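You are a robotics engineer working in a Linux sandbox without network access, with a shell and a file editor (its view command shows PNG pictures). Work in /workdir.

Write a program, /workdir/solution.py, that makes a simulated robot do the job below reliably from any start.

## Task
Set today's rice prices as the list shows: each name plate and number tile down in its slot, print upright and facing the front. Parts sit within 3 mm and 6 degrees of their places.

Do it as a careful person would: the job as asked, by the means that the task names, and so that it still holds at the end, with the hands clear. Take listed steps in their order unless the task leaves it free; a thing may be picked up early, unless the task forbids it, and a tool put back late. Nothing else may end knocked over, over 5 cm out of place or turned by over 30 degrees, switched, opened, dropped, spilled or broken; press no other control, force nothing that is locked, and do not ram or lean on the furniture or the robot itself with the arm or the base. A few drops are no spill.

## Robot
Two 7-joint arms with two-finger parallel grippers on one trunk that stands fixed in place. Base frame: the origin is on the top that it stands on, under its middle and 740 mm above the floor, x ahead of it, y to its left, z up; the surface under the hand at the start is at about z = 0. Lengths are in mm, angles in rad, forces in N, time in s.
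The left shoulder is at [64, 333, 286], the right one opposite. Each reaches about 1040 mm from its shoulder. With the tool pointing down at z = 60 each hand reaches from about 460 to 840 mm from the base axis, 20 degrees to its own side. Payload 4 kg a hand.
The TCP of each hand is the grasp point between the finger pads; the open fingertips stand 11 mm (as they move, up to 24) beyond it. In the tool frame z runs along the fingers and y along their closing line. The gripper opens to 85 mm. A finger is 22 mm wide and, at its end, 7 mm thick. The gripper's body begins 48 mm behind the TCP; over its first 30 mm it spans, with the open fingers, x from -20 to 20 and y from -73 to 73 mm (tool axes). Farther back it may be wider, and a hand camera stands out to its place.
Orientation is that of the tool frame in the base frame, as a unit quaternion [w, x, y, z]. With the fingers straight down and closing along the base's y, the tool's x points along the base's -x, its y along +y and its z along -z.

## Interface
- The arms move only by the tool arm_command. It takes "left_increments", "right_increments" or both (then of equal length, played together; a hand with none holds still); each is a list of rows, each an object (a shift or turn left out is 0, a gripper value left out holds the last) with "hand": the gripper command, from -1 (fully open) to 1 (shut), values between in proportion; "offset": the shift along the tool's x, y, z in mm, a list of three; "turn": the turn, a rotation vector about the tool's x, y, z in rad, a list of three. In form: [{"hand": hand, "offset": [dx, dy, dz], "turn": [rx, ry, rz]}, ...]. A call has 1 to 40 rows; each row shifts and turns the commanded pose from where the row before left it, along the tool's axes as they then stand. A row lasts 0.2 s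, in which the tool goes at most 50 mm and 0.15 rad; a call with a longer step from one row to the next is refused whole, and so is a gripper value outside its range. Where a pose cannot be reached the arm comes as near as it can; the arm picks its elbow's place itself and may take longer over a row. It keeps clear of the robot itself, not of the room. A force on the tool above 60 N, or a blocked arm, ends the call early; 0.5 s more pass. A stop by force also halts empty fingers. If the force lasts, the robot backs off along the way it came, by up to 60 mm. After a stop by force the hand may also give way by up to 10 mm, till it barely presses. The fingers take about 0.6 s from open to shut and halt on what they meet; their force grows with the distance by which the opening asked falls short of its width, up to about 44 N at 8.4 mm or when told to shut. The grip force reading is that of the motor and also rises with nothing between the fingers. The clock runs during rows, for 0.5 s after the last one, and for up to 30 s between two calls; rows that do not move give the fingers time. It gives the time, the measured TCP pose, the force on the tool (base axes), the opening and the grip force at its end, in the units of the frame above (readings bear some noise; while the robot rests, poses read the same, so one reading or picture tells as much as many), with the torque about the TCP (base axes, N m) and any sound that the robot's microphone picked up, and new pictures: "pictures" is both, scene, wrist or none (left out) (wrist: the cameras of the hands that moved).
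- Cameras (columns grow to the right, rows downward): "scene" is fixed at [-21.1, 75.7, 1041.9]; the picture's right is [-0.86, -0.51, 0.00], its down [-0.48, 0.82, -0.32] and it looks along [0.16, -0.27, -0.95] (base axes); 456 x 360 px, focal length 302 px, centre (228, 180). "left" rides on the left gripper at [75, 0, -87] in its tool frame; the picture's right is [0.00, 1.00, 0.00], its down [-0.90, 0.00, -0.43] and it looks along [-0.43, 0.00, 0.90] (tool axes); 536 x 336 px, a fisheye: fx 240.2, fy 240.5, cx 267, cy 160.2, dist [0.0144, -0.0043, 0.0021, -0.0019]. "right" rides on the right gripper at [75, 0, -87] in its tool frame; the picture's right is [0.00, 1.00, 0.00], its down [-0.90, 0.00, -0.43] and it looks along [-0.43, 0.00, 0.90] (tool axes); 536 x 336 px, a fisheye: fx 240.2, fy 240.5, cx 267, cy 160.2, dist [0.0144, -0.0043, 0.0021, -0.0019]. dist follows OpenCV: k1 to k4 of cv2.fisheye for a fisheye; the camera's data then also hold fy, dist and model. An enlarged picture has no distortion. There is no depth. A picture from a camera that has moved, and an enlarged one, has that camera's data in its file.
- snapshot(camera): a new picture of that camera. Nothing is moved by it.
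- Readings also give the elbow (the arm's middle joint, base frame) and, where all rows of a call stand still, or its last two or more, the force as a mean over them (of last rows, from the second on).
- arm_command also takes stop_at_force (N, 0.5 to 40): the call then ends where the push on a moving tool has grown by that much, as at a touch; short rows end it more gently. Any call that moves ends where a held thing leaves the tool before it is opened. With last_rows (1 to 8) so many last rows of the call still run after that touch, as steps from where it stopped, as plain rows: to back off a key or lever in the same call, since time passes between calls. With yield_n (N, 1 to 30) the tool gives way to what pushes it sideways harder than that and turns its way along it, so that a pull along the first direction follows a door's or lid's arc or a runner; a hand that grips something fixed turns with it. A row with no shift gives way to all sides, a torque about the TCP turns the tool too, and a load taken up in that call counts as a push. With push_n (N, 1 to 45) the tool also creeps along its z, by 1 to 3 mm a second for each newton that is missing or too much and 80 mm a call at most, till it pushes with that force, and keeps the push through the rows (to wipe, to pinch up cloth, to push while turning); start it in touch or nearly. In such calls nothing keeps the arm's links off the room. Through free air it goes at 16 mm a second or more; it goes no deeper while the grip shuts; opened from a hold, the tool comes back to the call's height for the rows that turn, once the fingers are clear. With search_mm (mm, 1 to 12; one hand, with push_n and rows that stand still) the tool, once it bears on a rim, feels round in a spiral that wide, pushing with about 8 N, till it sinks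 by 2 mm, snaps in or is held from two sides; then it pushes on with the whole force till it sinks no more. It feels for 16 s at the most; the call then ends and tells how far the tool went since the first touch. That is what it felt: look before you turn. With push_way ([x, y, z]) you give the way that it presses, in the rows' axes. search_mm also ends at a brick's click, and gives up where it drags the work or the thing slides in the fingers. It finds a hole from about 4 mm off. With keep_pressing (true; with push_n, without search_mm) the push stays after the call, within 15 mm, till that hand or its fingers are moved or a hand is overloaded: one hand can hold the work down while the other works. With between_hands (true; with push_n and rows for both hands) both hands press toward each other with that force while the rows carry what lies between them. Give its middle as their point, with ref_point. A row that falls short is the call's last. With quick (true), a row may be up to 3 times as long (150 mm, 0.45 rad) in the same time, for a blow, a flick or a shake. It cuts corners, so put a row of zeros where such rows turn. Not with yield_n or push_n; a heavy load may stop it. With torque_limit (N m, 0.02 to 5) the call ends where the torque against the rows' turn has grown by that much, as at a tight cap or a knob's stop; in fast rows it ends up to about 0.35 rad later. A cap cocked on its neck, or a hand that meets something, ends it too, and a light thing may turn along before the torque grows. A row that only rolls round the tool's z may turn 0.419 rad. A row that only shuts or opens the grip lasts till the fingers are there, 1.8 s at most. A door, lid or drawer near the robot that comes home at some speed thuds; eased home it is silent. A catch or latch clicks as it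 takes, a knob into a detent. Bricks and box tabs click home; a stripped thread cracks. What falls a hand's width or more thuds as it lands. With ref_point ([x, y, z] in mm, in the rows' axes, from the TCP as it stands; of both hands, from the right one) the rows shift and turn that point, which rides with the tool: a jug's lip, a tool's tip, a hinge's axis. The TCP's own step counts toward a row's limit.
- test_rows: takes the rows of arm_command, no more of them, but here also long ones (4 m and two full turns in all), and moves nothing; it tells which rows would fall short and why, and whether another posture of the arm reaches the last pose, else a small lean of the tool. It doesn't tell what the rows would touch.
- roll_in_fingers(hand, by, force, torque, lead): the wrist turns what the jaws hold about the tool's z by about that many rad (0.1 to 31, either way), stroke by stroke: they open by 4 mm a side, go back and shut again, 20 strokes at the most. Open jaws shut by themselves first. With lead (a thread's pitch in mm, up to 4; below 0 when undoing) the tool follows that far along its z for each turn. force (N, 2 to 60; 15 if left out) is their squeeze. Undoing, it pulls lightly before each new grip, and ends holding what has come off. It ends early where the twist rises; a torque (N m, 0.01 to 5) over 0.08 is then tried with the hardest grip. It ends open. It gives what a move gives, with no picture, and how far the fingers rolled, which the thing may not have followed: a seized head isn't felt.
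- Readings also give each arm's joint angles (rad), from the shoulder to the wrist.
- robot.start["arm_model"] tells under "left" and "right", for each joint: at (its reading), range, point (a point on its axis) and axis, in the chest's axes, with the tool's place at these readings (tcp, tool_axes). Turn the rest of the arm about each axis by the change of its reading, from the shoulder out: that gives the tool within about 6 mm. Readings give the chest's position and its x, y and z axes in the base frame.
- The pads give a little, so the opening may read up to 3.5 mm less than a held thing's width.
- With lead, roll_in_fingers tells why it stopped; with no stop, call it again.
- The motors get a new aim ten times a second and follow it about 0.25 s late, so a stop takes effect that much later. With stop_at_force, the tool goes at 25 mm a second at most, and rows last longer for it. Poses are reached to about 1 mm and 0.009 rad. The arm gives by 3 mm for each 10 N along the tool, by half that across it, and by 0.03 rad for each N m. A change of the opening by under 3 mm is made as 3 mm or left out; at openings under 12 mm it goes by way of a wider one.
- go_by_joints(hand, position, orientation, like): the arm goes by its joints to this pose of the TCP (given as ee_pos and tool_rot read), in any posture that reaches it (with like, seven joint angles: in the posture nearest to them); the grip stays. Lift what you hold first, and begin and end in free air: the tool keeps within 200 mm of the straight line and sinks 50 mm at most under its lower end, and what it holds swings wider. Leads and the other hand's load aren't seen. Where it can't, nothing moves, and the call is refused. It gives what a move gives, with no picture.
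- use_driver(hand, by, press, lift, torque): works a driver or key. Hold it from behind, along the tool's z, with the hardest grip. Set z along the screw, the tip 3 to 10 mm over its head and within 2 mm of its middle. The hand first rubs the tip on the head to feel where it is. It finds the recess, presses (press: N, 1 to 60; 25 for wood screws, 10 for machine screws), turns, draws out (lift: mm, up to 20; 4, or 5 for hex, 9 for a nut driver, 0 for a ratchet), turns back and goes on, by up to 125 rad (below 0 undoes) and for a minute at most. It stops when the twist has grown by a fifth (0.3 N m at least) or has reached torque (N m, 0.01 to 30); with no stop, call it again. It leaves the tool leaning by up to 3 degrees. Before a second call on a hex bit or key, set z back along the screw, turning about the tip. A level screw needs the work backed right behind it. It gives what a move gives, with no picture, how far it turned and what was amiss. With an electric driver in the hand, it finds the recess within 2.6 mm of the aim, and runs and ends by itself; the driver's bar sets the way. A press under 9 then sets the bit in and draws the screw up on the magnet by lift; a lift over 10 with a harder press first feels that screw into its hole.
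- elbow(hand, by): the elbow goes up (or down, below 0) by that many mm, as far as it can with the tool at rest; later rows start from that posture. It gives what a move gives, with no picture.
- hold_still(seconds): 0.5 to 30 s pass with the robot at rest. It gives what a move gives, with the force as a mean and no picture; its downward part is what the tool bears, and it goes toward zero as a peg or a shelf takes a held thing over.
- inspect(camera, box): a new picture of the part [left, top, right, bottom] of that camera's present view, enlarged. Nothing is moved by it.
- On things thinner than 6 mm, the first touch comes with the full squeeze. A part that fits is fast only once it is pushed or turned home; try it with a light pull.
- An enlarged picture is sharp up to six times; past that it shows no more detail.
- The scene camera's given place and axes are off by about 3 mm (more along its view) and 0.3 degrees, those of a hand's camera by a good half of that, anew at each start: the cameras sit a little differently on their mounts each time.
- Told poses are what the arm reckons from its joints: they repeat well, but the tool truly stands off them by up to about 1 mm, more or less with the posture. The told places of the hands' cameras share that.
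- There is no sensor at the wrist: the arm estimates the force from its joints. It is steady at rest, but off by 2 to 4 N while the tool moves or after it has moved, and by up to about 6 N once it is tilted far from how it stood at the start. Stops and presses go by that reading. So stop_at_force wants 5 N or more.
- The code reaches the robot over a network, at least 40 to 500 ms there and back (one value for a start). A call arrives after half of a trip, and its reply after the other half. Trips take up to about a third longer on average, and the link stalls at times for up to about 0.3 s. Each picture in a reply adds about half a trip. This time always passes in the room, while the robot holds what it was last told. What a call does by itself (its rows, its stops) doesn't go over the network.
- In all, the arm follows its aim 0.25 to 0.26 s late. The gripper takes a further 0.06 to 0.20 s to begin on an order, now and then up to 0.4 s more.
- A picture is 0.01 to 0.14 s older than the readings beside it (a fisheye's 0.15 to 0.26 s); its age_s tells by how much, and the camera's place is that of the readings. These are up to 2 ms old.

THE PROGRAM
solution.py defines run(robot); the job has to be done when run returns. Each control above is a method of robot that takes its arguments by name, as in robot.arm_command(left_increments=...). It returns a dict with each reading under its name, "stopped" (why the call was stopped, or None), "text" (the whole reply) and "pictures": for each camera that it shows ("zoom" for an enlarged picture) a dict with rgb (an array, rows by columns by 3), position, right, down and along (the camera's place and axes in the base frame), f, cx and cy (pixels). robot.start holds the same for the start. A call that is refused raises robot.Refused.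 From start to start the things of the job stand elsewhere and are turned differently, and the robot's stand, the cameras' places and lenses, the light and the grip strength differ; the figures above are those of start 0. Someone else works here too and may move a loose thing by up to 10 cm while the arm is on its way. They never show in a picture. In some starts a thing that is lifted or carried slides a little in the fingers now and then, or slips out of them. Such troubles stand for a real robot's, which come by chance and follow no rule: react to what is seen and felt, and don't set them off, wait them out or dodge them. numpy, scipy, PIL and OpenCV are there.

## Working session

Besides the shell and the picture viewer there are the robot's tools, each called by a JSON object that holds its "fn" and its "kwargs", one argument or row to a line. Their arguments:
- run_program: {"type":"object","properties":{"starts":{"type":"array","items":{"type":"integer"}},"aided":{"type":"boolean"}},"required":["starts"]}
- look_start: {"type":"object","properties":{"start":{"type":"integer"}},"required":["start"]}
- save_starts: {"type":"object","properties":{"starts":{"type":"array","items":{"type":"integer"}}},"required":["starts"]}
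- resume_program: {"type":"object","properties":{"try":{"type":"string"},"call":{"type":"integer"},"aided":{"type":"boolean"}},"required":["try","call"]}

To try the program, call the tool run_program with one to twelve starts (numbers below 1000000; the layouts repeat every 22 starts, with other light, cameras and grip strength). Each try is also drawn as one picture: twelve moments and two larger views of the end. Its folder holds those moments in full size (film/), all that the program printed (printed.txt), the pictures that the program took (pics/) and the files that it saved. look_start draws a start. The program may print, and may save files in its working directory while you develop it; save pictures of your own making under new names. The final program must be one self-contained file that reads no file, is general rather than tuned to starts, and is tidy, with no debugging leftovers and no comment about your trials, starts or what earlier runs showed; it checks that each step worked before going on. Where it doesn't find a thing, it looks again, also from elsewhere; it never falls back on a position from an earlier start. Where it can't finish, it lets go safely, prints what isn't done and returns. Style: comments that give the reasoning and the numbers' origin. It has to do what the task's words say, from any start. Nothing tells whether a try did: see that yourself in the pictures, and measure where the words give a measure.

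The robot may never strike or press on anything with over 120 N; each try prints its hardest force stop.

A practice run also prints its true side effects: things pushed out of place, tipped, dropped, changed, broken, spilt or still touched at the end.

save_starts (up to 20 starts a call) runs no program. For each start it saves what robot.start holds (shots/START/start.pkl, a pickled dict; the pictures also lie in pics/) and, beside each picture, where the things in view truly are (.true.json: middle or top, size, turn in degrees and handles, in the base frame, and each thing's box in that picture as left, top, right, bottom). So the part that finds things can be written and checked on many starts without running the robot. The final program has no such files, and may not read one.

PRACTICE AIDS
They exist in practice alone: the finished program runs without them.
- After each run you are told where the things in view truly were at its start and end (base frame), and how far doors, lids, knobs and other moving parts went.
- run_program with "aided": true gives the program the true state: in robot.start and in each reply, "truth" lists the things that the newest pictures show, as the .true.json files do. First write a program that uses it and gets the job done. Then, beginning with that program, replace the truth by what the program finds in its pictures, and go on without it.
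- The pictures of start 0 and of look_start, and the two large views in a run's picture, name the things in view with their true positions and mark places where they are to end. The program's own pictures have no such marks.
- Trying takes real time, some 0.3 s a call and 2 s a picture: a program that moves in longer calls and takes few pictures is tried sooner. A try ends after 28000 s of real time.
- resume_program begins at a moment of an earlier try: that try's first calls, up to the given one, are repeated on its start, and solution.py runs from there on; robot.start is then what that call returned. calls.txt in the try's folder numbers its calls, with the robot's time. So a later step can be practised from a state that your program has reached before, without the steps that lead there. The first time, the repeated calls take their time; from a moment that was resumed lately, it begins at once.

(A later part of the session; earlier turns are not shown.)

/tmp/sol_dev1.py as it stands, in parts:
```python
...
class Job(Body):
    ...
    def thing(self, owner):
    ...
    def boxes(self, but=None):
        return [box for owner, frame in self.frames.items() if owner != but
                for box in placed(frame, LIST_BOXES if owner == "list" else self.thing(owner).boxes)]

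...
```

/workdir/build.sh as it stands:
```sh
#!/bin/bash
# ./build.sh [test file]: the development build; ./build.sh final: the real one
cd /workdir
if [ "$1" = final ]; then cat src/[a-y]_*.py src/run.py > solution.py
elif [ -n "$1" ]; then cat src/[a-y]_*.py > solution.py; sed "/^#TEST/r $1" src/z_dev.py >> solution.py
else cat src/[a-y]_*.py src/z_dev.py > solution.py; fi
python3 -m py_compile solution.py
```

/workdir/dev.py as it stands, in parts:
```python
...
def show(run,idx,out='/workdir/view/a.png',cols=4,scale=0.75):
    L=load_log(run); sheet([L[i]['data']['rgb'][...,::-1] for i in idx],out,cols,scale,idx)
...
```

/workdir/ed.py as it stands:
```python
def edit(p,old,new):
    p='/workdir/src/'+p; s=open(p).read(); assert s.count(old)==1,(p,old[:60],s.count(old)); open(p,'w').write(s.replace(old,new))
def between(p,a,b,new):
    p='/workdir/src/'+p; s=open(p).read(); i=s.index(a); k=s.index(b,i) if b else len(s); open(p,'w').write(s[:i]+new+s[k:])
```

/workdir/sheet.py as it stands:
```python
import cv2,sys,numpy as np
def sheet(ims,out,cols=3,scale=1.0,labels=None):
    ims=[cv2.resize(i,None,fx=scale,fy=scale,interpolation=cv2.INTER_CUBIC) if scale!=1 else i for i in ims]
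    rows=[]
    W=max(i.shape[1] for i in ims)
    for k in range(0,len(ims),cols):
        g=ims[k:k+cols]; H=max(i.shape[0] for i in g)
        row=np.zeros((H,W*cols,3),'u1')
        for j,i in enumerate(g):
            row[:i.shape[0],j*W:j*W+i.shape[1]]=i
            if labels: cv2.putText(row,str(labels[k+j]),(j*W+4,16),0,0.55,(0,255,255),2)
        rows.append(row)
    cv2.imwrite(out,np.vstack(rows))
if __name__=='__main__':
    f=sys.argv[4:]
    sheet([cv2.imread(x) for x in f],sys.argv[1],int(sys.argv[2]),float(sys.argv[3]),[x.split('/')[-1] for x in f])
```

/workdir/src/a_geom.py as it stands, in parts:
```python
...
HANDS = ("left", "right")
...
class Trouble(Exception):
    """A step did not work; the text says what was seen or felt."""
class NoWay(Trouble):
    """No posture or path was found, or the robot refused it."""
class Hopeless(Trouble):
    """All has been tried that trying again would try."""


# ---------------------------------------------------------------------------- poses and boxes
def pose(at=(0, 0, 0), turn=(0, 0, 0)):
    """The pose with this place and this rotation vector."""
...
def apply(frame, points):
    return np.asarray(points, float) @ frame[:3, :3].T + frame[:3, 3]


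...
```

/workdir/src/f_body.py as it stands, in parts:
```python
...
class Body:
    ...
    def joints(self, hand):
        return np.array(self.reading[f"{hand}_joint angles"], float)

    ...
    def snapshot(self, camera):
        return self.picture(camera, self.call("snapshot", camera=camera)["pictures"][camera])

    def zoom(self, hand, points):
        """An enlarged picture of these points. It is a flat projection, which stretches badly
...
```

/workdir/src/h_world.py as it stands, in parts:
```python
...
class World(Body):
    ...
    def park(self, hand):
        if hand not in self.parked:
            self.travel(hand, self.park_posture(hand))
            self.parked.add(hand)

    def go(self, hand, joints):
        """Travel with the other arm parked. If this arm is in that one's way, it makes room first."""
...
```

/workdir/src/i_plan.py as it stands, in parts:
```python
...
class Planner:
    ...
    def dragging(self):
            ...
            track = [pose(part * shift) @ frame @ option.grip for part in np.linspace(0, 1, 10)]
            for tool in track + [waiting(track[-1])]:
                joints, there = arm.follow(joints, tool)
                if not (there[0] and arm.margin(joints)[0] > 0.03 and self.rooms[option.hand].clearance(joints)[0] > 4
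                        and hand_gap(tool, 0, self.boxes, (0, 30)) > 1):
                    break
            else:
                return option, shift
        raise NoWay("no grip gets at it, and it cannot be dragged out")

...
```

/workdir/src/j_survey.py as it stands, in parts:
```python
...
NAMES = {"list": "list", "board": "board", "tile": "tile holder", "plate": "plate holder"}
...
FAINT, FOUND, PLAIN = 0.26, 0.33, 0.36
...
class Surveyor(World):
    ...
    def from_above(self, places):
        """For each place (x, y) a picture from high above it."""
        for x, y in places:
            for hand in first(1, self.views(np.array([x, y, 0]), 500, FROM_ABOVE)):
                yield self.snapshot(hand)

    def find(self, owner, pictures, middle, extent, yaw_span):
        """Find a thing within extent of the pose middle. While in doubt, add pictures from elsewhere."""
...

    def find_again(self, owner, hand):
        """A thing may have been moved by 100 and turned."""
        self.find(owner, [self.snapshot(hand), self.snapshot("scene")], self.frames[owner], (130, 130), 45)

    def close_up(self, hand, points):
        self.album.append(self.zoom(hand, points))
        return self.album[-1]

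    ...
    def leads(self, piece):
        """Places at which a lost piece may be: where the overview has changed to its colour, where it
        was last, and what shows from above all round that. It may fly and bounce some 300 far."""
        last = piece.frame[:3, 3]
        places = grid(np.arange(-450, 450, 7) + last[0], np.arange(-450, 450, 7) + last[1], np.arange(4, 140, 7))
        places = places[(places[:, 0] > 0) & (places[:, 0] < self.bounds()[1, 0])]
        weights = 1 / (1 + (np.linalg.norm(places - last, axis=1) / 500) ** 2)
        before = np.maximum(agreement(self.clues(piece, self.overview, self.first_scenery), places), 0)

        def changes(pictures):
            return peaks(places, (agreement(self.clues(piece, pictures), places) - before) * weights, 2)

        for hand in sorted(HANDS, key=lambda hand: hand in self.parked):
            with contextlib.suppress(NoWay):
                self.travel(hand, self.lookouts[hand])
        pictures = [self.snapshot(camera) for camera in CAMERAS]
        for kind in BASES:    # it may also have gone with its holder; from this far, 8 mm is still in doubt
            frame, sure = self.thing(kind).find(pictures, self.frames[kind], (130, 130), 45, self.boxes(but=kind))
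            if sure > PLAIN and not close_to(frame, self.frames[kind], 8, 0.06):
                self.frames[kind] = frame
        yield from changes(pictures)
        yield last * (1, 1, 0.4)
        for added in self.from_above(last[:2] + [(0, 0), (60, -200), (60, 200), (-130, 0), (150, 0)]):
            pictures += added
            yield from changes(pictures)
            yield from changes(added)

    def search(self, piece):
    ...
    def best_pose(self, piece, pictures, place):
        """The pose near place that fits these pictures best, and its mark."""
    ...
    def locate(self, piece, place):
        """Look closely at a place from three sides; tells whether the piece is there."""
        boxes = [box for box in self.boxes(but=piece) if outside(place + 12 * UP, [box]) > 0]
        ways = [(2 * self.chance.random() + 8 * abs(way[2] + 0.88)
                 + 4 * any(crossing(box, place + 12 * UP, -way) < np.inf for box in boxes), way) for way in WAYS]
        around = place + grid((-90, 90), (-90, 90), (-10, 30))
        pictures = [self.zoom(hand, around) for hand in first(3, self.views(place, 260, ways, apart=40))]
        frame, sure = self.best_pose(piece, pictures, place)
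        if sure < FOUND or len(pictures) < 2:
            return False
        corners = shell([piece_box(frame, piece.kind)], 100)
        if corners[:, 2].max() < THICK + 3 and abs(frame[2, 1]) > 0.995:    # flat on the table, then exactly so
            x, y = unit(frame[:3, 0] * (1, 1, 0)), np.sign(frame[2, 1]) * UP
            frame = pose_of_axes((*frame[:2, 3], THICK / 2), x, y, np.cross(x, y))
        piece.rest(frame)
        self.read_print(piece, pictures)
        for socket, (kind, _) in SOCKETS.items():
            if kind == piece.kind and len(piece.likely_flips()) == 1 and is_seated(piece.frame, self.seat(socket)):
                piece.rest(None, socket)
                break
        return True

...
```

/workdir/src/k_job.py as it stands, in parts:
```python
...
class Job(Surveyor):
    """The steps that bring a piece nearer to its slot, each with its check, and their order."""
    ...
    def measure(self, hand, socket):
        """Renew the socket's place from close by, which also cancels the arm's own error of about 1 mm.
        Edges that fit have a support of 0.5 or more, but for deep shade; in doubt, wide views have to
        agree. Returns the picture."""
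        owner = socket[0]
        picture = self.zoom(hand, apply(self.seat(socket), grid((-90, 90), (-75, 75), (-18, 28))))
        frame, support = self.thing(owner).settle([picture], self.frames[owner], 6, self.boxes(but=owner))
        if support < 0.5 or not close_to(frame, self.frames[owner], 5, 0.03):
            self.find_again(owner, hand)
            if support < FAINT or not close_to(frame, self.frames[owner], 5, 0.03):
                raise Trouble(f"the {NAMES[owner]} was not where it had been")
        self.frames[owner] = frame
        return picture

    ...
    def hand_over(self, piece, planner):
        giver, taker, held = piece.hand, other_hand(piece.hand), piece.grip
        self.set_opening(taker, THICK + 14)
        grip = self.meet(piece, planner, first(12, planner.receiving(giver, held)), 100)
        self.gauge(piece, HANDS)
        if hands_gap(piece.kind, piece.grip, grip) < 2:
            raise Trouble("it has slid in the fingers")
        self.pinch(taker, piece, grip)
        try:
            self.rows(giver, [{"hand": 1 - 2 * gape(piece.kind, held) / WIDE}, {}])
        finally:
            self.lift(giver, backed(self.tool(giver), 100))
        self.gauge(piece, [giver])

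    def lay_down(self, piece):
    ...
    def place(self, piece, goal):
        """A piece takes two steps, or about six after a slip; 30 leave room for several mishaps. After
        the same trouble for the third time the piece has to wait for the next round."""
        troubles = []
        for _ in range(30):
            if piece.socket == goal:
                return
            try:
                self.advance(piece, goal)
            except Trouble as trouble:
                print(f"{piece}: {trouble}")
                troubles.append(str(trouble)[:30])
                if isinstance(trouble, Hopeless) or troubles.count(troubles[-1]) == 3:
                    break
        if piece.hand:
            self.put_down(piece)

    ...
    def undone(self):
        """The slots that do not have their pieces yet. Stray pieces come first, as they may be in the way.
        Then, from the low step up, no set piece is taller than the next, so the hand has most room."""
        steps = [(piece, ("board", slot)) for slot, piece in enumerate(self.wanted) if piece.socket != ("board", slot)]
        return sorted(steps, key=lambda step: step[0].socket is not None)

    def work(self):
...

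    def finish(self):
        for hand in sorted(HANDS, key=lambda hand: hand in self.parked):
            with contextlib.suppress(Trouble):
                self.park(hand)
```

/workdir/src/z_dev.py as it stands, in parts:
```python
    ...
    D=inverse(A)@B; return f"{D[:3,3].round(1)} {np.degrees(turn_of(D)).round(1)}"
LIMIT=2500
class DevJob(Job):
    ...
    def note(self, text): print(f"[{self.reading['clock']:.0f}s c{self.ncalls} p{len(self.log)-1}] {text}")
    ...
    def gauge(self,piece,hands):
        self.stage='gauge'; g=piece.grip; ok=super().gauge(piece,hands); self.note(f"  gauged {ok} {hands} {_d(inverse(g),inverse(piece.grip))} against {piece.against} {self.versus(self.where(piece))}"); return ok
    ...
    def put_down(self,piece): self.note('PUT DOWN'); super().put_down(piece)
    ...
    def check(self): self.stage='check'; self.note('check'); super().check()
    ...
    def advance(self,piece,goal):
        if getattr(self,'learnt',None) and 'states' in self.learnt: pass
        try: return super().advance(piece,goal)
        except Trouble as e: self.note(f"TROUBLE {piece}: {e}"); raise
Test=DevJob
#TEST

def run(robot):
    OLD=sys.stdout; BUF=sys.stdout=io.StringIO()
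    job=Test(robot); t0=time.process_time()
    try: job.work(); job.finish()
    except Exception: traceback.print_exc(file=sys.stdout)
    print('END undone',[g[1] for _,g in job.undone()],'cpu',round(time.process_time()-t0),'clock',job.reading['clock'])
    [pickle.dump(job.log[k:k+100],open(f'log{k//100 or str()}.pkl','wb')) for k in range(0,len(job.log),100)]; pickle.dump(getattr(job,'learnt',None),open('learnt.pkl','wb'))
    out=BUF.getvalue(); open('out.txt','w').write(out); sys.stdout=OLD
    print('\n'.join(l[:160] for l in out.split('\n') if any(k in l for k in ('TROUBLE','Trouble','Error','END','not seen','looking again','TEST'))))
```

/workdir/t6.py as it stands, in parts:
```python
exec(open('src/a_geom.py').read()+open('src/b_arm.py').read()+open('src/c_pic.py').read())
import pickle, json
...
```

```bash
cd /workdir && python3 - <<'E'
from ed import *
between('j_survey.py','    def find_again','    def close_up','''    def find_again(self, owner, hand):
        """A thing may have been moved by 100 and turned."""
        last = self.frames[owner]
        self.find(owner, [self.snapshot(hand), *self.from_above([last[:2, 3]])], last, (130, 130), 45)

''')
edit('j_survey.py','''            frame, sure = self.thing(kind).find(pictures, self.frames[kind], (130, 130), 45, self.boxes(but=kind))
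''','''            frame, sure = self.thing(kind).find(pictures[1:], self.frames[kind], (130, 130), 45, self.boxes(but=kind))
''')
edit('j_survey.py','''        for added in self.from_above(last[:2] + [(0, 0), (60, -200), (60, 200), (-130, 0), (150, 0)]):
            pictures += added
            yield from changes(pictures)
            yield from changes(added)
''','''        for added in self.from_above(last[:2] + [(0, 0), (60, -200), (60, 200), (-130, 0), (150, 0)]):
            pictures += [added, self.snapshot("scene")]
            yield from changes(pictures)
            yield from changes(pictures[-2:])
''')
edit('k_job.py','''        owner = socket[0]
        picture = self.zoom(hand, apply(self.seat''','''        owner, joints = socket[0], self.joints(hand)
        picture = self.zoom(hand, apply(self.seat''')
edit('k_job.py','''                raise Trouble(f"the {NAMES[owner]} was not where it had been")
''','''                raise Trouble(f"the {NAMES[owner]} was not where it had been")
            self.go(hand, joints)
''')
edit('k_job.py','''        self.gauge(piece, [giver])
''','')
edit('j_survey.py','''        frame, sure = self.best_pose(piece, pictures, place)
        if sure < FOUND or len(pictures) < 2:
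''','''        frame, sure = self.best_pose(piece, pictures, place) if len(pictures) > 1 else (None, 0)
        if sure < FOUND:
''')
edit('i_plan.py','raise NoWay("no grip gets at it, and it cannot be dragged out")','raise Hopeless("no grip gets at it, and it cannot be dragged out")')
between('k_job.py','    def finish(self):',None,'''    def finish(self):
        """Let go of whatever is still held, and take the hands clear."""
        for piece in self.pieces:
            if piece.hand:
                self.put_down(piece)
        for hand in sorted(HANDS, key=lambda hand: hand in self.parked):
            with contextlib.suppress(Trouble):
                self.park(hand)

    def report(self):
        if not self.wanted:
            print("Not done: no piece has been set.")
        for piece, (_, slot) in self.undone():
            print(f"Not done: slot {slot % 3 + 1} of step {slot // 3 + 1} is not seen to hold the {piece}.")
        if self.wanted and not self.undone():
            print("All prices are set.")


''')
open('/workdir/src/run.py','w').write('''def run(robot):
    job = Job(robot)
    try:
        job.work()
    except MISHAPS as trouble:
        print(trouble)
    job.finish()
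    job.report()
''')
edit('a_geom.py','''    """All has been tried that trying again would try."""
''','''    """All has been tried that trying again would try."""


MISHAPS = (Trouble, ValueError)    # numpy and scipy raise the latter where a picture leaves nothing to fit
''')
edit('k_job.py','''            except Trouble as trouble:
                print(f"{piece}: {trouble}")''','''            except MISHAPS as trouble:
                print(f"{piece}: {trouble}")''')
edit('k_job.py','''        except Trouble as trouble:
            print(f"{trouble}; looking again")''','''        except MISHAPS as trouble:
            print(f"{trouble}; looking again")''')
edit('z_dev.py','''        except Trouble as e: self.note(f"TROUBLE {piece}: {e}"); raise''','''        except Trouble as e: self.note(f"TROUBLE {piece}: {e}"); raise
        except ValueError: traceback.print_exc(file=sys.stdout); raise''')
E
sed -n 1,30p t45.py; cat /tmp/b0.txt | cut -c1-150
```

```text
# benchmark of best_pose: cases from all logs
from dev import *
import re, t26, copy
def new_cases(run):
    j,L=restore(run); out=open(f'runs/{run}/out.txt').read(); name=None
    for m in re.finditer(r"p(\d+)\]   best_pose near \[([^\]]*)\] n (\d)",out):
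        i,n=int(m[1]),int(m[3]); place=np.array(m[2].split(),float)
        if n<2: continue
        E=L[i-n+1:i+1]; P=[pic(j,e) for e in E]
        lost=[k for k,p in enumerate(j.pieces) if p.lost]
        src=np.array(re.findall(r"SEARCH from \[([^\]]*)\]",out[:m.start()])[-1].split(),float)
        k=min(lost,key=lambda k:np.linalg.norm(j.pieces[k].frame[:3,3]-src))
        name=NAMES13[k]; T=[t for e in E for t in e['truth'] or [] if name in t['name']]
        T=[t for t in T if not any(np.linalg.norm(j.where(q)[:3,3]-t['centre'])<6 for q in j.others(j.pieces[k]))]
        yield f'{run[-2:]}.{i}',j,j.pieces[k],P,place,(T[0] if T else None)
NAMES13=['white','sticky','red rice','brown','four','seven','six','two','eight','three','five','four','six']
def old_cases(s):
    for s,d,j,piece,far,near in t26.cases([s]):
        P=[pic(j,e) for e in near]; true=near[0]['extra']['true']
        yield f'o{s}.{d}',j,piece,P,np.array(true['centre'])+(12,-9,0),true
if __name__=='__main__':
  for src in sys.argv[1].split(','):
    for name,j,piece,P,place,true in (old_cases(int(src)) if src.isdigit() else new_cases(src)):
        if sys.argv[2:] and name not in sys.argv[2:]: continue
        t=time.time(); j.chance=np.random.default_rng(0); F,sure=j.best_pose(piece,P,place); t=time.time()-t
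        err=np.linalg.norm(F[:3,3]-true['centre']) if true else 999; tilt=abs(np.degrees(np.arccos(min(abs(F[2,2]),1)))-min(true['tilt'],180-true['tilt'])) if true else 99
        fa=[]
        if err<10:
            piece.rest(F); rng=np.random.default_rng(len(name)+int(name.split('.')[1]))
            far=[q for q in j.pieces if q.socket and np.linalg.norm(j.where(q)[:3,3]-place)>190]
12.18 sticky sure 0.15 err 8.6 tilt 26 false [(6, 0.32)] 6s
12.21 sticky sure 0.31 err 2.9 tilt 11 false [(0, 0.16)] 10s
12.26 sticky sure 0.51 err 0.7 tilt 1 false [(6, 0.21)] 10s
12.36 two sure 0.73 err 1.1 tilt 0 false [(0, 0.09)] 7s
12.68 white sure 0.71 err 0.9 tilt 0 false [(6, 0.13)] 9s
12.75 five sure 0.68 err 1.4 tilt 0 false [(12, 0.21)] 8s
12.141 sticky sure 0.19 err 145.8 tilt 22 false [] 42s
12.144 sticky sure 0.23 err 171.1 tilt 27 false [] 32s
12.153 sticky sure 0.16 err 10.6 tilt 10 false [] 7s
12.163 six sure 0.22 err 192.3 tilt 84 false [] 7s
12.166 six sure 0.31 err 0.6 tilt 1 false [(9, 0.0)] 8s
12.179 six sure 0.35 err 1.9 tilt 3 false [(2, 0.0)] 10s
12.189 white sure 0.73 err 0.7 tilt 0 false [(4, 0.0)] 14s
12.244 sticky sure 0.35 err 3.2 tilt 8 false [(11, 0.0)] 13s
12.250 sticky sure 0.56 err 1.0 tilt 2 false [(6, 0.1)] 21s
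12.264 white sure 0.62 err 0.8 tilt 0 false [(6, 0.22)] 12s
15.24 two sure 0.69 err 0.4 tilt 1 false [(3, 0.14)] 7s
15.58 white sure 0.69 err 1.2 tilt 0 false [(11, 0.0)] 11s
15.65 white sure 0.64 err 1.1 tilt 0 false [(6, 0.24)] 12s
15.77 four sure 0.59 err 2.4 tilt 0 false [(1, 0.03)] 6s
15.89 six sure 0.47 err 4.7 tilt 9 false [(0, 0.03)] 13s
16.21 seven sure 0.68 err 1.0 tilt 2 false [(3, 0.06)] 7s
16.48 six sure 0.66 err 0.9 tilt 1 false [(0, 0.03)] 17s
16.74 four sure 0.56 err 0.2 tilt 1 false [(0, 0.1)] 7s
16.84 red rice sure 0.72 err 0.8 tilt 0 false [(11, 0.0)] 9s
16.97 eight sure 0.70 err 0.3 tilt 0 false [(11, 0.0)] 6s
o8.0 seven sure 0.64 err 0.6 tilt 1 false [(0, 0.08)] 7s
o8.1 brown sure 0.57 err 1.4 tilt 4 false [(12, 0.0)] 10s
o8.2 white sure 0.87 err 1.1 tilt 0 false [(6, 0.09)] 9s
o8.3 four sure 0.70 err 0.6 tilt 0 false [(1, 0.84)] 7s
o8.4 red rice sure 0.62 err 0.5 tilt 0 false [(6, 0.19)] 9s
o8.5 six sure 0.51 err 0.7 tilt 1 false [(6, 0.18)] 7s
o8.6 sticky sure 0.29 err 95.2 tilt 57 false [] 10s
o8.7 six sure 0.58 err 1.4 tilt 1 false [] 5s
o9.0 seven sure 0.58 err 0.3 tilt 1 false [(3, 0.08)] 5s
o9.1 five sure 0.63 err 1.1 tilt 1 false [(12, 0.07)] 9s
o9.2 white sure 0.85 err 0.9 tilt 0 false [(4, 0.0)] 10s
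o9.3 four sure 0.62 err 1.2 tilt 0 false [(1, 0.08)] 7s
o9.4 six sure 0.54 err 0.9 tilt 0 false [(12, 0.13)] 7s
o9.5 eight sure 0.64 err 1.1 tilt 1 false [(12, 0.07)] 7s
o9.6 six sure 0.51 err 1.1 tilt 1 false [(3, 0.1)] 8s
o9.7 sticky sure 0.75 err 0.3 tilt 0 false [(4, 0.0)] 11s
o9.8 red rice sure 0.78 err 0.4 tilt 0 false [(4, 0.0)] 11s
o9.9 brown sure 0.70 err 0.5 tilt 2 false [(4, 0.0)] 10s
o13.0 seven sure 0.74 err 0.7 tilt 1 false [(1, 0.09)] 7s
o13.1 four sure 0.55 err 0.6 tilt 1 false [(0, 0.06)] 7s
o13.2 two sure 0.75 err 0.5 tilt 1 false [(12, 0.08)] 8s
o13.3 sticky sure 0.73 err 1.4 tilt 1 false [(11, 0.0)] 9s
o13.4 six sure 0.53 err 0.5 tilt 0 false [(11, 0.57)] 7s
o13.5 red rice sure 0.80 err 0.2 tilt 2 false [(6, 0.46)] 10s
o14.0 red rice sure 0.72 err 0.6 tilt 1 false [(12, 0.31)] 9s
o14.1 white sure 0.64 err 0.2 tilt 0 false [(4, 0.0)] 10s
o14.2 four sure 0.63 err 0.7 tilt 0 false [(1, 0.09)] 7s
o14.3 six sure 0.57 err 0.6 tilt 1 false [(3, 0.01)] 8s
o14.4 two sure 0.72 err 1.0 tilt 0 false [(1, 0.16)] 8s
o14.5 six sure 0.79 err 0.6 tilt 0 false [(4, 0.02)] 6s
o14.6 eight sure 0.76 err 0.5 tilt 0 false [(3, 0.13)] 7s
o14.7 seven sure 0.66 err 0.6 tilt 0 false [(3, 0.04)] 6s
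```

```bash
cd /workdir && python3 - <<'E'
from ed import *
edit('k_job.py','''            with contextlib.suppress(Trouble):
                self.check()
            if not self.undone():
                return
''','''            with contextlib.suppress(*MISHAPS):
                self.check()
                if not self.undone():
                    return
''')
edit('z_dev.py','LIMIT=2500','LIMIT=3200')
E
./build.sh final && cp solution.py keep/final_a.py && ./build.sh exp/drops.py
```

```text
(no output)
```

{"fn": "run_program", "kwargs": {
  "starts": [22,23,33,34],
  "aided": true
}}

```text
start 22: the program ran to its end; ended at 2472 s after 1077 calls; force stops 0; side effects: none; picture: runs/020_start22/film.png
truly, at the start (base frame, mm): red rice plate middle [191.0, 189.0, 48.0], turned -80.0 degrees; white rice plate middle [135.0, 179.0, 48.0], turned -80.0 degrees; brown rice plate middle [212.0, 71.0, 48.0], turned -80.0 degrees; sticky rice plate middle [157.0, 61.0, 48.0], turned -80.0 degrees; number five tile middle [284.0, -346.0, 48.0], turned -101.0 degrees; number two tile middle [234.0, -337.0, 48.0], turned -101.0 degrees; number four tile middle [185.0, -327.0, 48.0], turned -101.0 degrees; number four tile middle [270.0, -415.0, 48.0], turned -101.0 degrees; number eight tile middle [221.0, -406.0, 48.0], turned -101.0 degrees; number seven tile middle [172.0, -396.0, 48.0], turned -101.0 degrees; number six tile middle [257.0, -484.0, 48.0], turned -101.0 degrees; number six tile middle [159.0, -465.0, 48.0], turned -101.0 degrees; rice price list middle [589.0, -213.0, 173.0], turned -84.0 degrees; right clip middle [584.0, 114.0, 53.0], turned to -0.0 degrees (shut 0.0, open 100.0); salt carton middle [577.0, -697.0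, 45.0], turned -86.0 degrees; box lid middle [593.0, 212.0, 67.0], turned -95.0 degrees
truly, at the end (base frame, mm): red rice plate middle [373.0, -77.0, 122.0], turned -87.0 degrees; white rice plate middle [327.0, -79.0, 98.0], turned -87.0 degrees; brown rice plate middle [282.0, -82.0, 74.0], turned -87.0 degrees; sticky rice plate middle [235.0, -84.0, 50.0], turned -87.0 degrees; number five tile middle [332.0, -172.0, 98.0], turned -87.0 degrees; number two tile middle [243.0, -231.0, 50.0], turned -87.0 degrees; number four tile middle [335.0, -226.0, 98.0], turned -87.0 degrees; number four tile middle [288.0, -228.0, 74.0], turned -87.0 degrees; number eight tile middle [380.0, -224.0, 122.0], turned -87.0 degrees; number seven tile middle [240.0, -178.0, 50.0], turned -87.0 degrees; number six tile middle [279.0, -622.0, 20.0], turned -95.0 degrees; number six tile middle [378.0, -171.0, 122.0], turned -87.0 degrees; number three tile middle [208.0, -474.0, 48.0], turned -101.0 degrees; flour carton middle [519.0, 446.0, 45.0], turned -88.0 degrees
truly, parts that move: right clip turns from 0 (shut) to 100 (open) degrees: -0 at the start, -0 to -0 on the way, -0 at the end; left clip turns from 0 (shut) to 100 (open) degrees: -0 at the start, -0 to -0 on the way, -0 at the end
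[105s c50 p12] TEST drop plate from seat 2 at [228.65 -52.56 129.94] part 0.87
[106s c51 p12] TROUBLE plate from seat 2: it slipped out of the fingers
[430s c193 p35] TEST fake plate by [74.36 44.54 -0.  ]
[446s c200 p38] TROUBLE plate from seat 4: the plate holder was not where it had been
[469s c209 p39] TROUBLE plate from seat 4: it slipped out of the fingers
[593s c269 p53] TEST fake tile by [22.55 52.58 -0.  ]
[608s c276 p56] TROUBLE tile from seat 9: the tile holder was not where it had been
[631s c286 p57] TEST drop tile from seat 9 at [ 306.21 -400.73  137.05] part 0.31
[632s c287 p57] TROUBLE tile from seat 9: it slipped out of the fingers
[833s c371 p85] TROUBLE tile from seat 9: it is lost and not to be seen
[979s c452 p95] TEST drop tile from seat 1 at [ 229.45 -299.41  141.66] part 0.28
[980s c453 p95] TROUBLE tile from seat 1: it slipped out of the fingers
[1143s c521 p107] TEST drop plate from seat 3 at [345.24  14.75 183.68] part 0.69
[1144s c522 p107] TROUBLE plate from seat 3: it slipped out of the fingers
tile from seat 4: it is not seen to stand right
[1644s c733 p154] TROUBLE tile from seat 9: it was not where it had been
[1828s c809 p182] TROUBLE tile from seat 9: it is lost and not to be seen
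tile from seat 4: it is not seen to stand right
[2117s c937 p222] TROUBLE tile from seat 9: it is lost and not to be seen
tile from seat 4: it is not seen to stand right
[2448s c1069 p262] TROUBLE tile from seat 9: it is lost and not to be seen
END undone [4] cpu 496 clock 2471.8

start 23: the program ran to its end; ended at 1456 s after 577 calls; force stops 0; side effects: none; picture: runs/020_start23/film.png
truly, at the start (base frame, mm): red rice plate middle [228.0, 151.0, 48.0], turned -78.0 degrees; white rice plate middle [173.0, 140.0, 48.0], turned -78.0 degrees; brown rice plate middle [253.0, 34.0, 48.0], turned -78.0 degrees; sticky rice plate middle [198.0, 22.0, 48.0], turned -78.0 degrees; number five tile middle [480.0, -429.0, 48.0], turned -88.0 degrees; number two tile middle [430.0, -430.0, 48.0], turned -88.0 degrees; number four tile middle [381.0, -432.0, 48.0], turned -88.0 degrees; number four tile middle [483.0, -499.0, 48.0], turned -88.0 degrees; number eight tile middle [433.0, -500.0, 48.0], turned -88.0 degrees; number seven tile middle [383.0, -502.0, 48.0], turned -88.0 degrees; number six tile middle [485.0, -569.0, 48.0], turned -88.0 degrees; number six tile middle [385.0, -572.0, 48.0], turned -88.0 degrees; number three tile middle [435.0, -570.0, 48.0], turned -88.0 degrees; digit holder middle [433.0, -500.0, 15.0], turned -88.0 degrees; rice price list middle [638.0, -238.0, 173.0], turned -87.0 degrees; right clip middle [595.0, 36.0, 53.0], turned to -0.0 degrees (shut 0.0, open 100.0)
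truly, at the end (base frame, mm): red rice plate middle [388.0, -160.0, 122.0], turned -86.0 degrees; white rice plate middle [342.0, -162.0, 98.0], turned -86.0 degrees; brown rice plate middle [296.0, -166.0, 74.0], turned -86.0 degrees; sticky rice plate middle [250.0, -169.0, 50.0], turned -86.0 degrees; number five tile middle [348.0, -256.0, 98.0], turned -86.0 degrees; number two tile middle [260.0, -316.0, 50.0], turned -86.0 degrees; number four tile middle [352.0, -309.0, 98.0], turned -86.0 degrees; number four tile middle [306.0, -312.0, 74.0], turned -86.0 degrees; number eight tile middle [397.0, -306.0, 122.0], turned -86.0 degrees; number seven tile middle [256.0, -261.0, 50.0], turned -86.0 degrees; number six tile middle [303.0, -258.0, 74.0], turned -86.0 degrees; number six tile middle [394.0, -253.0, 122.0], turned -86.0 degrees; number three tile middle [434.0, -570.0, 48.0], turned -88.0 degrees; flour carton middle [524.0, 366.0, 45.0], turned -87.0 degrees; digit holder middle [431.0, -501.0, 15.0], turned -88.0 degrees
truly, parts that move: right clip turns from 0 (shut) to 100 (open) degrees: -0 at the start, -0 to -0 on the way, -0 at the end; left clip turns from 0 (shut) to 100 (open) degrees: -0 at the start, -0 to -0 on the way, -0 at the end
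[211s c94 p18] TEST drop tile from seat 4 at [ 257.21 -269.29  130.26] part 1.00
[213s c95 p18] TROUBLE tile from seat 4: it slipped out of the fingers
[304s c136 p27] TEST fake plate by [-13.18  67.65  -0.  ]
[324s c143 p30] TROUBLE plate from seat 4: the plate holder was not where it had been
[359s c162 p33] TEST fake tile by [21.08 47.94 -0.  ]
[380s c173 p36] TROUBLE tile from seat 9: the tile holder was not where it had been
[509s c233 p46] TEST drop tile from seat 7 at [ 428.52 -328.46  160.24] part 0.48
[511s c234 p46] TROUBLE tile from seat 7: it slipped out of the fingers
[831s c365 p66] TEST drop tile from seat 3 at [ 393.07 -252.32  202.64] part 1.00
[832s c366 p66] TROUBLE tile from seat 3: it slipped out of the fingers
[1331s c532 p92] TEST drop tile from seat 5 at [ 433.96 -470.45  139.46] part 0.15
[1332s c533 p92] TROUBLE tile from seat 5: it slipped out of the fingers
END undone [] cpu 175 clock 1455.6

start 33: the program ran to its end; ended at 1696 s after 675 calls; force stops 0; side effects: none; picture: runs/020_start33/film.png
truly, at the start (base frame, mm): red rice plate middle [177.0, 148.0, 48.0], turned -69.0 degrees; white rice plate middle [125.0, 128.0, 48.0], turned -69.0 degrees; brown rice plate middle [220.0, 36.0, 48.0], turned -69.0 degrees; sticky rice plate middle [168.0, 16.0, 48.0], turned -69.0 degrees; number five tile middle [350.0, -428.0, 48.0], turned -91.0 degrees; number two tile middle [300.0, -427.0, 48.0], turned -91.0 degrees; number four tile middle [250.0, -427.0, 48.0], turned -91.0 degrees; number four tile middle [349.0, -498.0, 48.0], turned -91.0 degrees; number eight tile middle [299.0, -497.0, 48.0], turned -91.0 degrees; number seven tile middle [249.0, -497.0, 48.0], turned -91.0 degrees; number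 six tile middle [349.0, -568.0, 48.0], turned -91.0 degrees; number six tile middle [249.0, -567.0, 48.0], turned -91.0 degrees; number three tile middle [299.0, -567.0, 48.0], turned -91.0 degrees; rice price list middle [573.0, -183.0, 173.0], turned -86.0 degrees; digit holder middle [299.0, -497.0, 15.0], turned -91.0 degrees; right clip middle [578.0, 71.0, 53.0], turned to -0.0 degrees (shut 0.0, open 100.0)
truly, at the end (base frame, mm): red rice plate middle [381.0, -133.0, 122.0], turned -83.0 degrees; white rice plate middle [333.0, -139.0, 98.0], turned -83.0 degrees; brown rice plate middle [289.0, -145.0, 74.0], turned -83.0 degrees; sticky rice plate middle [244.0, -150.0, 50.0], turned -83.0 degrees; number five tile middle [346.0, -232.0, 98.0], turned -83.0 degrees; number two tile middle [260.0, -296.0, 50.0], turned -84.0 degrees; number four tile middle [352.0, -285.0, 98.0], turned -83.0 degrees; number four tile middle [306.0, -290.0, 74.0], turned -83.0 degrees; number eight tile middle [397.0, -279.0, 122.0], turned -84.0 degrees; number seven tile middle [254.0, -242.0, 50.0], turned -83.0 degrees; number six tile middle [300.0, -237.0, 74.0], turned -83.0 degrees; number six tile middle [391.0, -226.0, 122.0], turned -83.0 degrees; number three tile middle [298.0, -567.0, 48.0], turned -91.0 degrees; flour carton middle [492.0, 398.0, 45.0], turned -84.0 degrees; digit holder middle [299.0, -497.0, 15.0], turned -91.0 degrees
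truly, parts that move: right clip turns from 0 (shut) to 100 (open) degrees: -0 at the start, -0 to -0 on the way, -0 at the end; left clip turns from 0 (shut) to 100 (open) degrees: -0 at the start, -0 to -0 on the way, -0 at the end
[196s c97 p20] TEST fake plate by [ 54.04 -78.28  -0.  ]
[206s c104 p23] TROUBLE plate from seat 4: the plate holder was not where it had been
[236s c122 p26] TEST fake tile by [-39.14  37.22  -0.  ]
[265s c133 p29] TROUBLE tile from seat 9: the tile holder was not where it had been
[286s c142 p30] TEST drop tile from seat 9 at [ 375.51 -369.67  141.15] part 0.50
[287s c143 p30] TROUBLE tile from seat 9: it slipped out of the fingers
[534s c233 p44] TEST drop tile from seat 8 at [ 348.59 -498.62  128.68] part 0.00
[535s c234 p44] TROUBLE tile from seat 8: it slipped out of the fingers
[678s c277 p52] TROUBLE tile from seat 8: the hands find no place to meet
[678s c277 p52] TROUBLE tile from seat 8: the hands find no place to meet
[678s c277 p52] TROUBLE tile from seat 8: the hands find no place to meet
[766s c301 p53] TEST drop plate from seat 1 at [289.68 -15.38 163.37] part 0.59
[767s c302 p53] TROUBLE plate from seat 1: it slipped out of the fingers
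[851s c336 p60] TROUBLE plate from seat 1: the fingers missed it
[1139s c463 p80] TEST drop plate from seat 3 at [ 381.38 -131.79  202.25] part 0.99
[1140s c464 p80] TROUBLE plate from seat 3: it slipped out of the fingers
END undone [] cpu 281 clock 1695.8

start 34: the program ran to its end; ended at 1403 s after 626 calls; force stops 0; side effects: none; picture: runs/020_start34/film.png
truly, at the start (base frame, mm): red rice plate middle [329.0, 574.0, 48.0], turned -116.0 degrees; white rice plate middle [278.0, 598.0, 48.0], turned -116.0 degrees; brown rice plate middle [276.0, 466.0, 48.0], turned -116.0 degrees; sticky rice plate middle [226.0, 490.0, 48.0], turned -116.0 degrees; number five tile middle [231.0, 43.0, 48.0], turned -82.0 degrees; number two tile middle [182.0, 36.0, 48.0], turned -82.0 degrees; number four tile middle [132.0, 29.0, 48.0], turned -82.0 degrees; number four tile middle [241.0, -26.0, 48.0], turned -82.0 degrees; number eight tile middle [192.0, -33.0, 48.0], turned -82.0 degrees; number seven tile middle [143.0, -41.0, 48.0], turned -82.0 degrees; number six tile middle [252.0, -96.0, 48.0], turned -82.0 degrees; number six tile middle [153.0, -110.0, 48.0], turned -82.0 degrees; box lid middle [550.0, 546.0, 67.0], turned -103.0 degrees; rice price list middle [551.0, 196.0, 173.0], turned -93.0 degrees; left clip middle [572.0, 642.0, 53.0], turned to -0.0 degrees (shut 0.0, open 100.0); right clip middle [528.0, 450.0, 53.0], turned to -0.0 degrees (shut 0.0, open 100.0)
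truly, at the end (base frame, mm): red rice plate middle [294.0, 288.0, 122.0], turned -95.0 degrees; white rice plate middle [249.0, 291.0, 98.0], turned -95.0 degrees; brown rice plate middle [202.0, 296.0, 74.0], turned -95.0 degrees; sticky rice plate middle [157.0, 299.0, 50.0], turned -95.0 degrees; number five tile middle [241.0, 198.0, 98.0], turned -95.0 degrees; number two tile middle [145.0, 153.0, 50.0], turned -95.0 degrees; number four tile middle [165.0, 256.0, 42.0], turned -7.0 degrees; number four tile middle [237.0, 145.0, 98.0], turned -95.0 degrees; number eight tile middle [282.0, 141.0, 122.0], turned -95.0 degrees; number seven tile middle [150.0, 207.0, 50.0], turned -95.0 degrees; number six tile middle [287.0, 194.0, 122.0], turned -95.0 degrees; number six tile middle [195.0, 203.0, 74.0], turned -94.0 degrees; salt carton middle [415.0, -353.0, 45.0], turned -94.0 degrees; plate holder middle [281.0, 530.0, 15.0], turned -117.0 degrees; box lid middle [550.0, 546.0, 67.0], turned -103.0 degrees; left clip middle [572.0, 642.0, 53.0], turned to -0.0 degrees (shut 0.0, open 100.0)
truly, parts that move: left clip turns from 0 (shut) to 100 (open) degrees: -0 at the start, -0 to -0 on the way, -0 at the end; right clip turns from 0 (shut) to 100 (open) degrees: -0 at the start, -0 to -0 on the way, -0 at the end
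[151s c65 p12] TEST drop plate from seat 2 at [287.65 371.79 180.4 ] part 0.71
[152s c66 p12] TROUBLE plate from seat 2: it slipped out of the fingers
[401s c178 p30] TEST fake plate by [ 70.56 -20.45  -0.  ]
[410s c185 p33] TROUBLE plate from seat 4: the plate holder was not where it had been
[453s c210 p38] TEST fake tile by [ 35.03 -78.29  -0.  ]
[478s c220 p41] TROUBLE tile from seat 3: the tile holder was not where it had been
[532s c249 p45] TEST drop tile from seat 1 at [179.82 141.98 149.59] part 0.81
[533s c250 p45] TROUBLE tile from seat 1: it slipped out of the fingers
[592s c274 p52] TROUBLE tile from seat 1: no grip gets at it
[625s c284 p53] TEST drop plate from seat 1 at [279.84 599.67 128.59] part 0.00
[626s c285 p53] TROUBLE plate from seat 1: it slipped out of the fingers
[785s c368 p69] TROUBLE plate from seat 3: it was not where it had been
[893s c421 p81] TEST drop tile from seat 9 at [250.44 -97.34 127.64] part 0.00
[894s c422 p81] TROUBLE tile from seat 9: it slipped out of the fingers
plate from seat 4: it is not seen to stand right
[1144s c541 p105] TROUBLE tile from seat 1: no grip gets at it, and it cannot be dragged out
plate from seat 4: it is not seen to stand right
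[1309s c600 p120] TROUBLE plate from seat 4: the board was not where it had been
[1339s c616 p124] TROUBLE tile from seat 1: no grip gets at it, and it cannot be dragged out
[1368s c620 p125] TROUBLE tile from seat 1: no grip gets at it, and it cannot be dragged out
END undone [5] cpu 311 clock 1402.8
```

```bash
cd /workdir && grep -n "SEARCH\|best_pose\|LOCATED\|TROUBLE\|not seen" runs/020_start22/out.txt | cut -c1-230 | sed -n 8,75p
```

```text
59:[446s c200 p38] TROUBLE plate from seat 4: the plate holder was not where it had been
67:[469s c209 p39] TROUBLE plate from seat 4: it slipped out of the fingers
69:[469s c209 p39] SEARCH from [210.6   70.77 129.46]
70:[516s c232 p45]   best_pose near [ 243.6  -211.23   60.  ] n 3: 0.11 at [ 241.93 -216.54   -3.  ] up [-0.98  0.08  0.18] | true number two tile [-54.9   2.5  -5.8] tilt 0/80
71:[544s c243 p48]   best_pose near [210.6   70.77  51.78] n 3: 0.43 at [211.12  71.04  47.21] up [0.   0.02 1.  ] | true brown rice plate [ 1.  -0.3  0.8] tilt 0/1
72:[564s c250 p50] LOCATED ('plate', 3) against [ 0. 54. 12. 50.] | true brown rice plate [ 0.9 -0.3  0. ] tilt 0/0
85:[608s c276 p56] TROUBLE tile from seat 9: the tile holder was not where it had been
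95:[632s c287 p57] TROUBLE tile from seat 9: it slipped out of the fingers
97:[632s c287 p57] SEARCH from [ 306.67 -401.8   136.94]
98:[676s c306 p63]   best_pose near [ 248.67 -193.8    95.  ] n 3: 0.11 at [ 247.81 -188.54   27.92] up [-0.89 -0.31 -0.34] | true number seven tile [-25.5  -1.1   2.7] tilt 0/110
99:[702s c316 p66]   best_pose near [ 306.67 -401.8    54.78] n 3: 0.09 at [ 281.54 -346.87   30.47] up [-0.15 -0.21  0.97] | true number five tile [-1.5 -4.9 16.8] tilt 0/15
100:[738s c332 p71]   best_pose near [ 290.67 -347.8    81.  ] n 3: 0.26 at [ 219.12 -409.18    3.76] up [-0.07  0.14  0.99] | true number eight tile [ 0.3  4.9 44.1] tilt 0/9
101:[765s c343 p75]   best_pose near [ 269.67 -753.8   137.  ] n 2: 0.33 at [ 267.36 -786.88  135.52] up [0.77 0.3  0.56] | true number six tile [ -24.3   42.5 -195.6] tilt 90/56
102:[800s c358 p80]   best_pose near [ 234.67 -389.8    74.  ] n 3: 0.13 at [ 222.66 -403.53   18.41] up [-0.01 -0.23  0.97] | true number eight tile [-2.9 -5.6 29.1] tilt 0/13
103:[833s c371 p85] TROUBLE tile from seat 9: it is lost and not to be seen
144:[980s c453 p95] TROUBLE tile from seat 1: it slipped out of the fingers
146:[980s c453 p95] SEARCH from [ 229.25 -299.36  141.46]
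147:[1021s c473 p101]   best_pose near [ 171.25 -245.36    4.  ] n 3: 0.70 at [ 163.14 -255.96    2.68] up [-0.03  1.   -0.01] | true number four tile [-0.2  1.3 -0. ] tilt 90/91
148:[1021s c473 p101] LOCATED None against [ 0. 54. 42. 54.] | true number four tile [ 0.1 -0.5  0. ] tilt 90/90
171:[1144s c522 p107] TROUBLE plate from seat 3: it slipped out of the fingers
173:[1144s c522 p107] SEARCH from [345.24  14.65 183.48]
174:[1190s c543 p113]   best_pose near [336.24  40.65  88.  ] n 3: 0.67 at [347.01  78.05  27.52] up [-0.   -0.01  1.  ] 
175:[1190s c543 p113] LOCATED None against [ 0. 36. 14. 36.] 
224:tile from seat 4: it is not seen to stand right
225:[1399s c640 p128] SEARCH from [ 242.2  -231.21   49.94]
226:[1453s c667 p134]   best_pose near [ 247.2  -226.21   67.  ] n 3: 0.55 at [ 245.58 -232.02   50.96] up [-0.05  0.04  1.  ] | true number two tile [ 1.1  0.5 -0.9] tilt 5/4
227:[1476s c674 p136] LOCATED ('board', 2) against [ 3. 39. 14. 30.] | true number two tile [-0.1  2.8  0.1] tilt 5/0
228:[1476s c674 p136] SEARCH from [ 306.67 -401.8   136.94]
229:[1524s c694 p142]   best_pose near [ 248.67 -193.8    95.  ] n 3: 0.17 at [306.16 -91.88 122.46] up [-1.   -0.08 -0.  ] | true white rice plate [ 26.1 -19.4  11.8] tilt 0/90
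230:[1553s c706 p145]   best_pose near [ 318.67 -172.8   123.  ] n 3: 0.32 at [ 237.53 -173.52    7.45] up [0.04 0.19 0.98] | true number seven tile [-2.8  5.7 42.4] tilt 0/11
231:[1573s c715 p148]   best_pose near [ 306.67 -401.8    54.78] n 3: 0.02 at [ 301.71 -299.54  146.75] up [-0.8   0.1   0.59] | true number four tile [ 60.5  71.3 -12.3] tilt 0/54
232:[1595s c726 p152]   best_pose near [ 339.67 -760.8   109.  ] n 2: 0.46 at [ 433.6  -822.58   92.69] up [-0.51 -0.85 -0.09] | true number six tile [218.  -59.4 135.5] tilt 90/95
233:[1605s c729 p153] LOCATED None against [25. 43. 25. 38.] | true number six tile [-218.    59.4  135.5] tilt 90/95
236:[1644s c733 p154] TROUBLE tile from seat 9: it was not where it had been
238:[1644s c733 p154] SEARCH from [ 433.6  -822.58   92.69]
239:[1689s c752 p160]   best_pose near [ 347.6  -810.58   32.  ] n 3: 0.23 at [ 341.27 -835.42   32.74] up [0.37 0.84 0.4 ] | true number six tile [ 156.1 -127.6   94.6] tilt 90/67
240:[1716s c761 p163]   best_pose near [ 277.6  -775.58  137.  ] n 3: 0.15 at [ 257.93 -829.57   56.45] up [-0.75  0.54  0.38] | true number six tile [163.3  85.  104.8] tilt 90/68
241:[1742s c770 p166]   best_pose near [ 433.6  -822.58   37.08] n 3: 0.21 at [ 494.47 -849.8   178.93] up [-0.97  0.    0.25] | true number six tile [ 125.   290.  -154.4] tilt 90/76
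242:[1772s c783 p171]   best_pose near [ 508.6  -810.58  109.  ] n 3: 0.07 at [ 543.83 -859.83   40.46] up [-0.4   0.89  0.21] | true number six tile [ 261.4  139.2 -198.6] tilt 90/78
243:[1808s c797 p176]   best_pose near [ 494.6  -859.58   60.  ] n 3: 0.09 at [ 507.78 -887.28   28.18] up [-0.14  0.88  0.45] | true number six tile [347.4  45.8   2.2] tilt 90/63
244:[1828s c809 p182] TROUBLE tile from seat 9: it is lost and not to be seen
260:tile from seat 4: it is not seen to stand right
261:[1855s c822 p186] SEARCH from [ 242.93 -231.08   49.89]
262:[1902s c842 p192]   best_pose near [ 247.93 -226.08   60.  ] n 3: 0.53 at [ 244.65 -230.65   49.39] up [0.   0.08 1.  ] | true number two tile [-0.4 -0.3  0.6] tilt 5/4
263:[1922s c849 p194] LOCATED ('board', 2) against [ 0. 25. 11. 18.] | true number two tile [0.  2.1 0.1] tilt 5/0
264:[1922s c849 p194] SEARCH from [ 433.6  -822.58   92.69]
265:[1968s c868 p200]   best_pose near [ 347.6  -810.58   32.  ] n 3: 0.24 at [ 343.76 -832.96   38.08] up [0.35 0.89 0.29] | true number six tile [ 162.8 -116.2   95. ] tilt 90/73
266:[2004s c883 p203]   best_pose near [ 305.6  -775.58  130.  ] n 3: 0.10 at [ 387.52 -850.51   76.65] up [-0.37  0.92  0.09] | true number six tile [240.6  44.5 -85.7] tilt 90/85
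267:[2028s c894 p206]   best_pose near [ 433.6  -822.58   37.08] n 3: 0.12 at [ 501.82 -852.15   46.42] up [ 0.44  0.9  -0.01] | true number six tile [ 204.7 -131.5 -210. ] tilt 90/90
268:[2064s c910 p211]   best_pose near [ 494.6  -859.58   60.  ] n 3: 0.11 at [ 542.24 -831.4    70.14] up [ 0.38  0.92 -0.01] | true number six tile [ 185.6 -133.8 -251.6] tilt 90/90
269:[2117s c937 p222]   best_pose near [ 508.6  -810.58  109.  ] n 3: 0.22 at [ 524.87 -852.19   72.97] up [ 0.23  0.96 -0.14] | true number six tile [-179.3  -54.4 -284.9] tilt 90/98
270:[2117s c937 p222] TROUBLE tile from seat 9: it is lost and not to be seen
286:tile from seat 4: it is not seen to stand right
287:[2151s c952 p226] SEARCH from [ 242.76 -230.84   49.84]
288:[2202s c972 p232]   best_pose near [ 247.76 -225.84   60.  ] n 3: 0.54 at [ 244.95 -230.57   49.59] up [0.01 0.08 1.  ] | true number two tile [-0.4  0.   0.4] tilt 5/5
289:[2202s c972 p232] LOCATED None against [ 0. 36. 11. 32.] | true number two tile [ 0.4 -0.   0.4] tilt 5/5
299:[2279s c991 p235] SEARCH from [ 433.6  -822.58   92.69]
300:[2324s c1013 p241]   best_pose near [ 347.6  -810.58   32.  ] n 3: 0.24 at [ 332.92 -844.25   27.04] up [0.37 0.84 0.4 ] | true number six tile [ 156.4 -127.4  108. ] tilt 90/67
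301:[2350s c1022 p244]   best_pose near [ 298.6  -852.58   11.  ] n 3: 0.17 at [ 363.13 -846.17   13.35] up [-0.66  0.75  0.08] | true number six tile [175.3 159.8  33.3] tilt 90/85
302:[2368s c1028 p246]   best_pose near [ 433.6  -822.58   37.08] n 2: 0.26 at [ 449.3  -865.58   29.58] up [ 0.26 -0.84 -0.48] | true number six tile [-111.7 -153.5  228.9] tilt 90/119
303:[2394s c1041 p251]   best_pose near [ 480.6  -824.58   95.  ] n 3: 0.07 at [ 563.35 -854.53   50.97] up [-0.43  0.9   0.01] | true number six tile [ 235.9   81.6 -271.2] tilt 90/90
304:[2420s c1055 p256]   best_pose near [ 501.6  -866.58   46.  ] n 3: 0.14 at [ 374.46 -870.1   171.32] up [-0.35  0.94  0.  ] | true number six tile [289.5 -52.7 -83.5] tilt 90/90
305:[2448s c1069 p262] TROUBLE tile from seat 9: it is lost and not to be seen
```

```bash
cd /workdir && OMP_NUM_THREADS=1 python3 - <<'E'
from dev import *
show('020_start22',[58,59,60,61,62,63],cols=3,scale=0.9)
E
```

```text
(no output)
```

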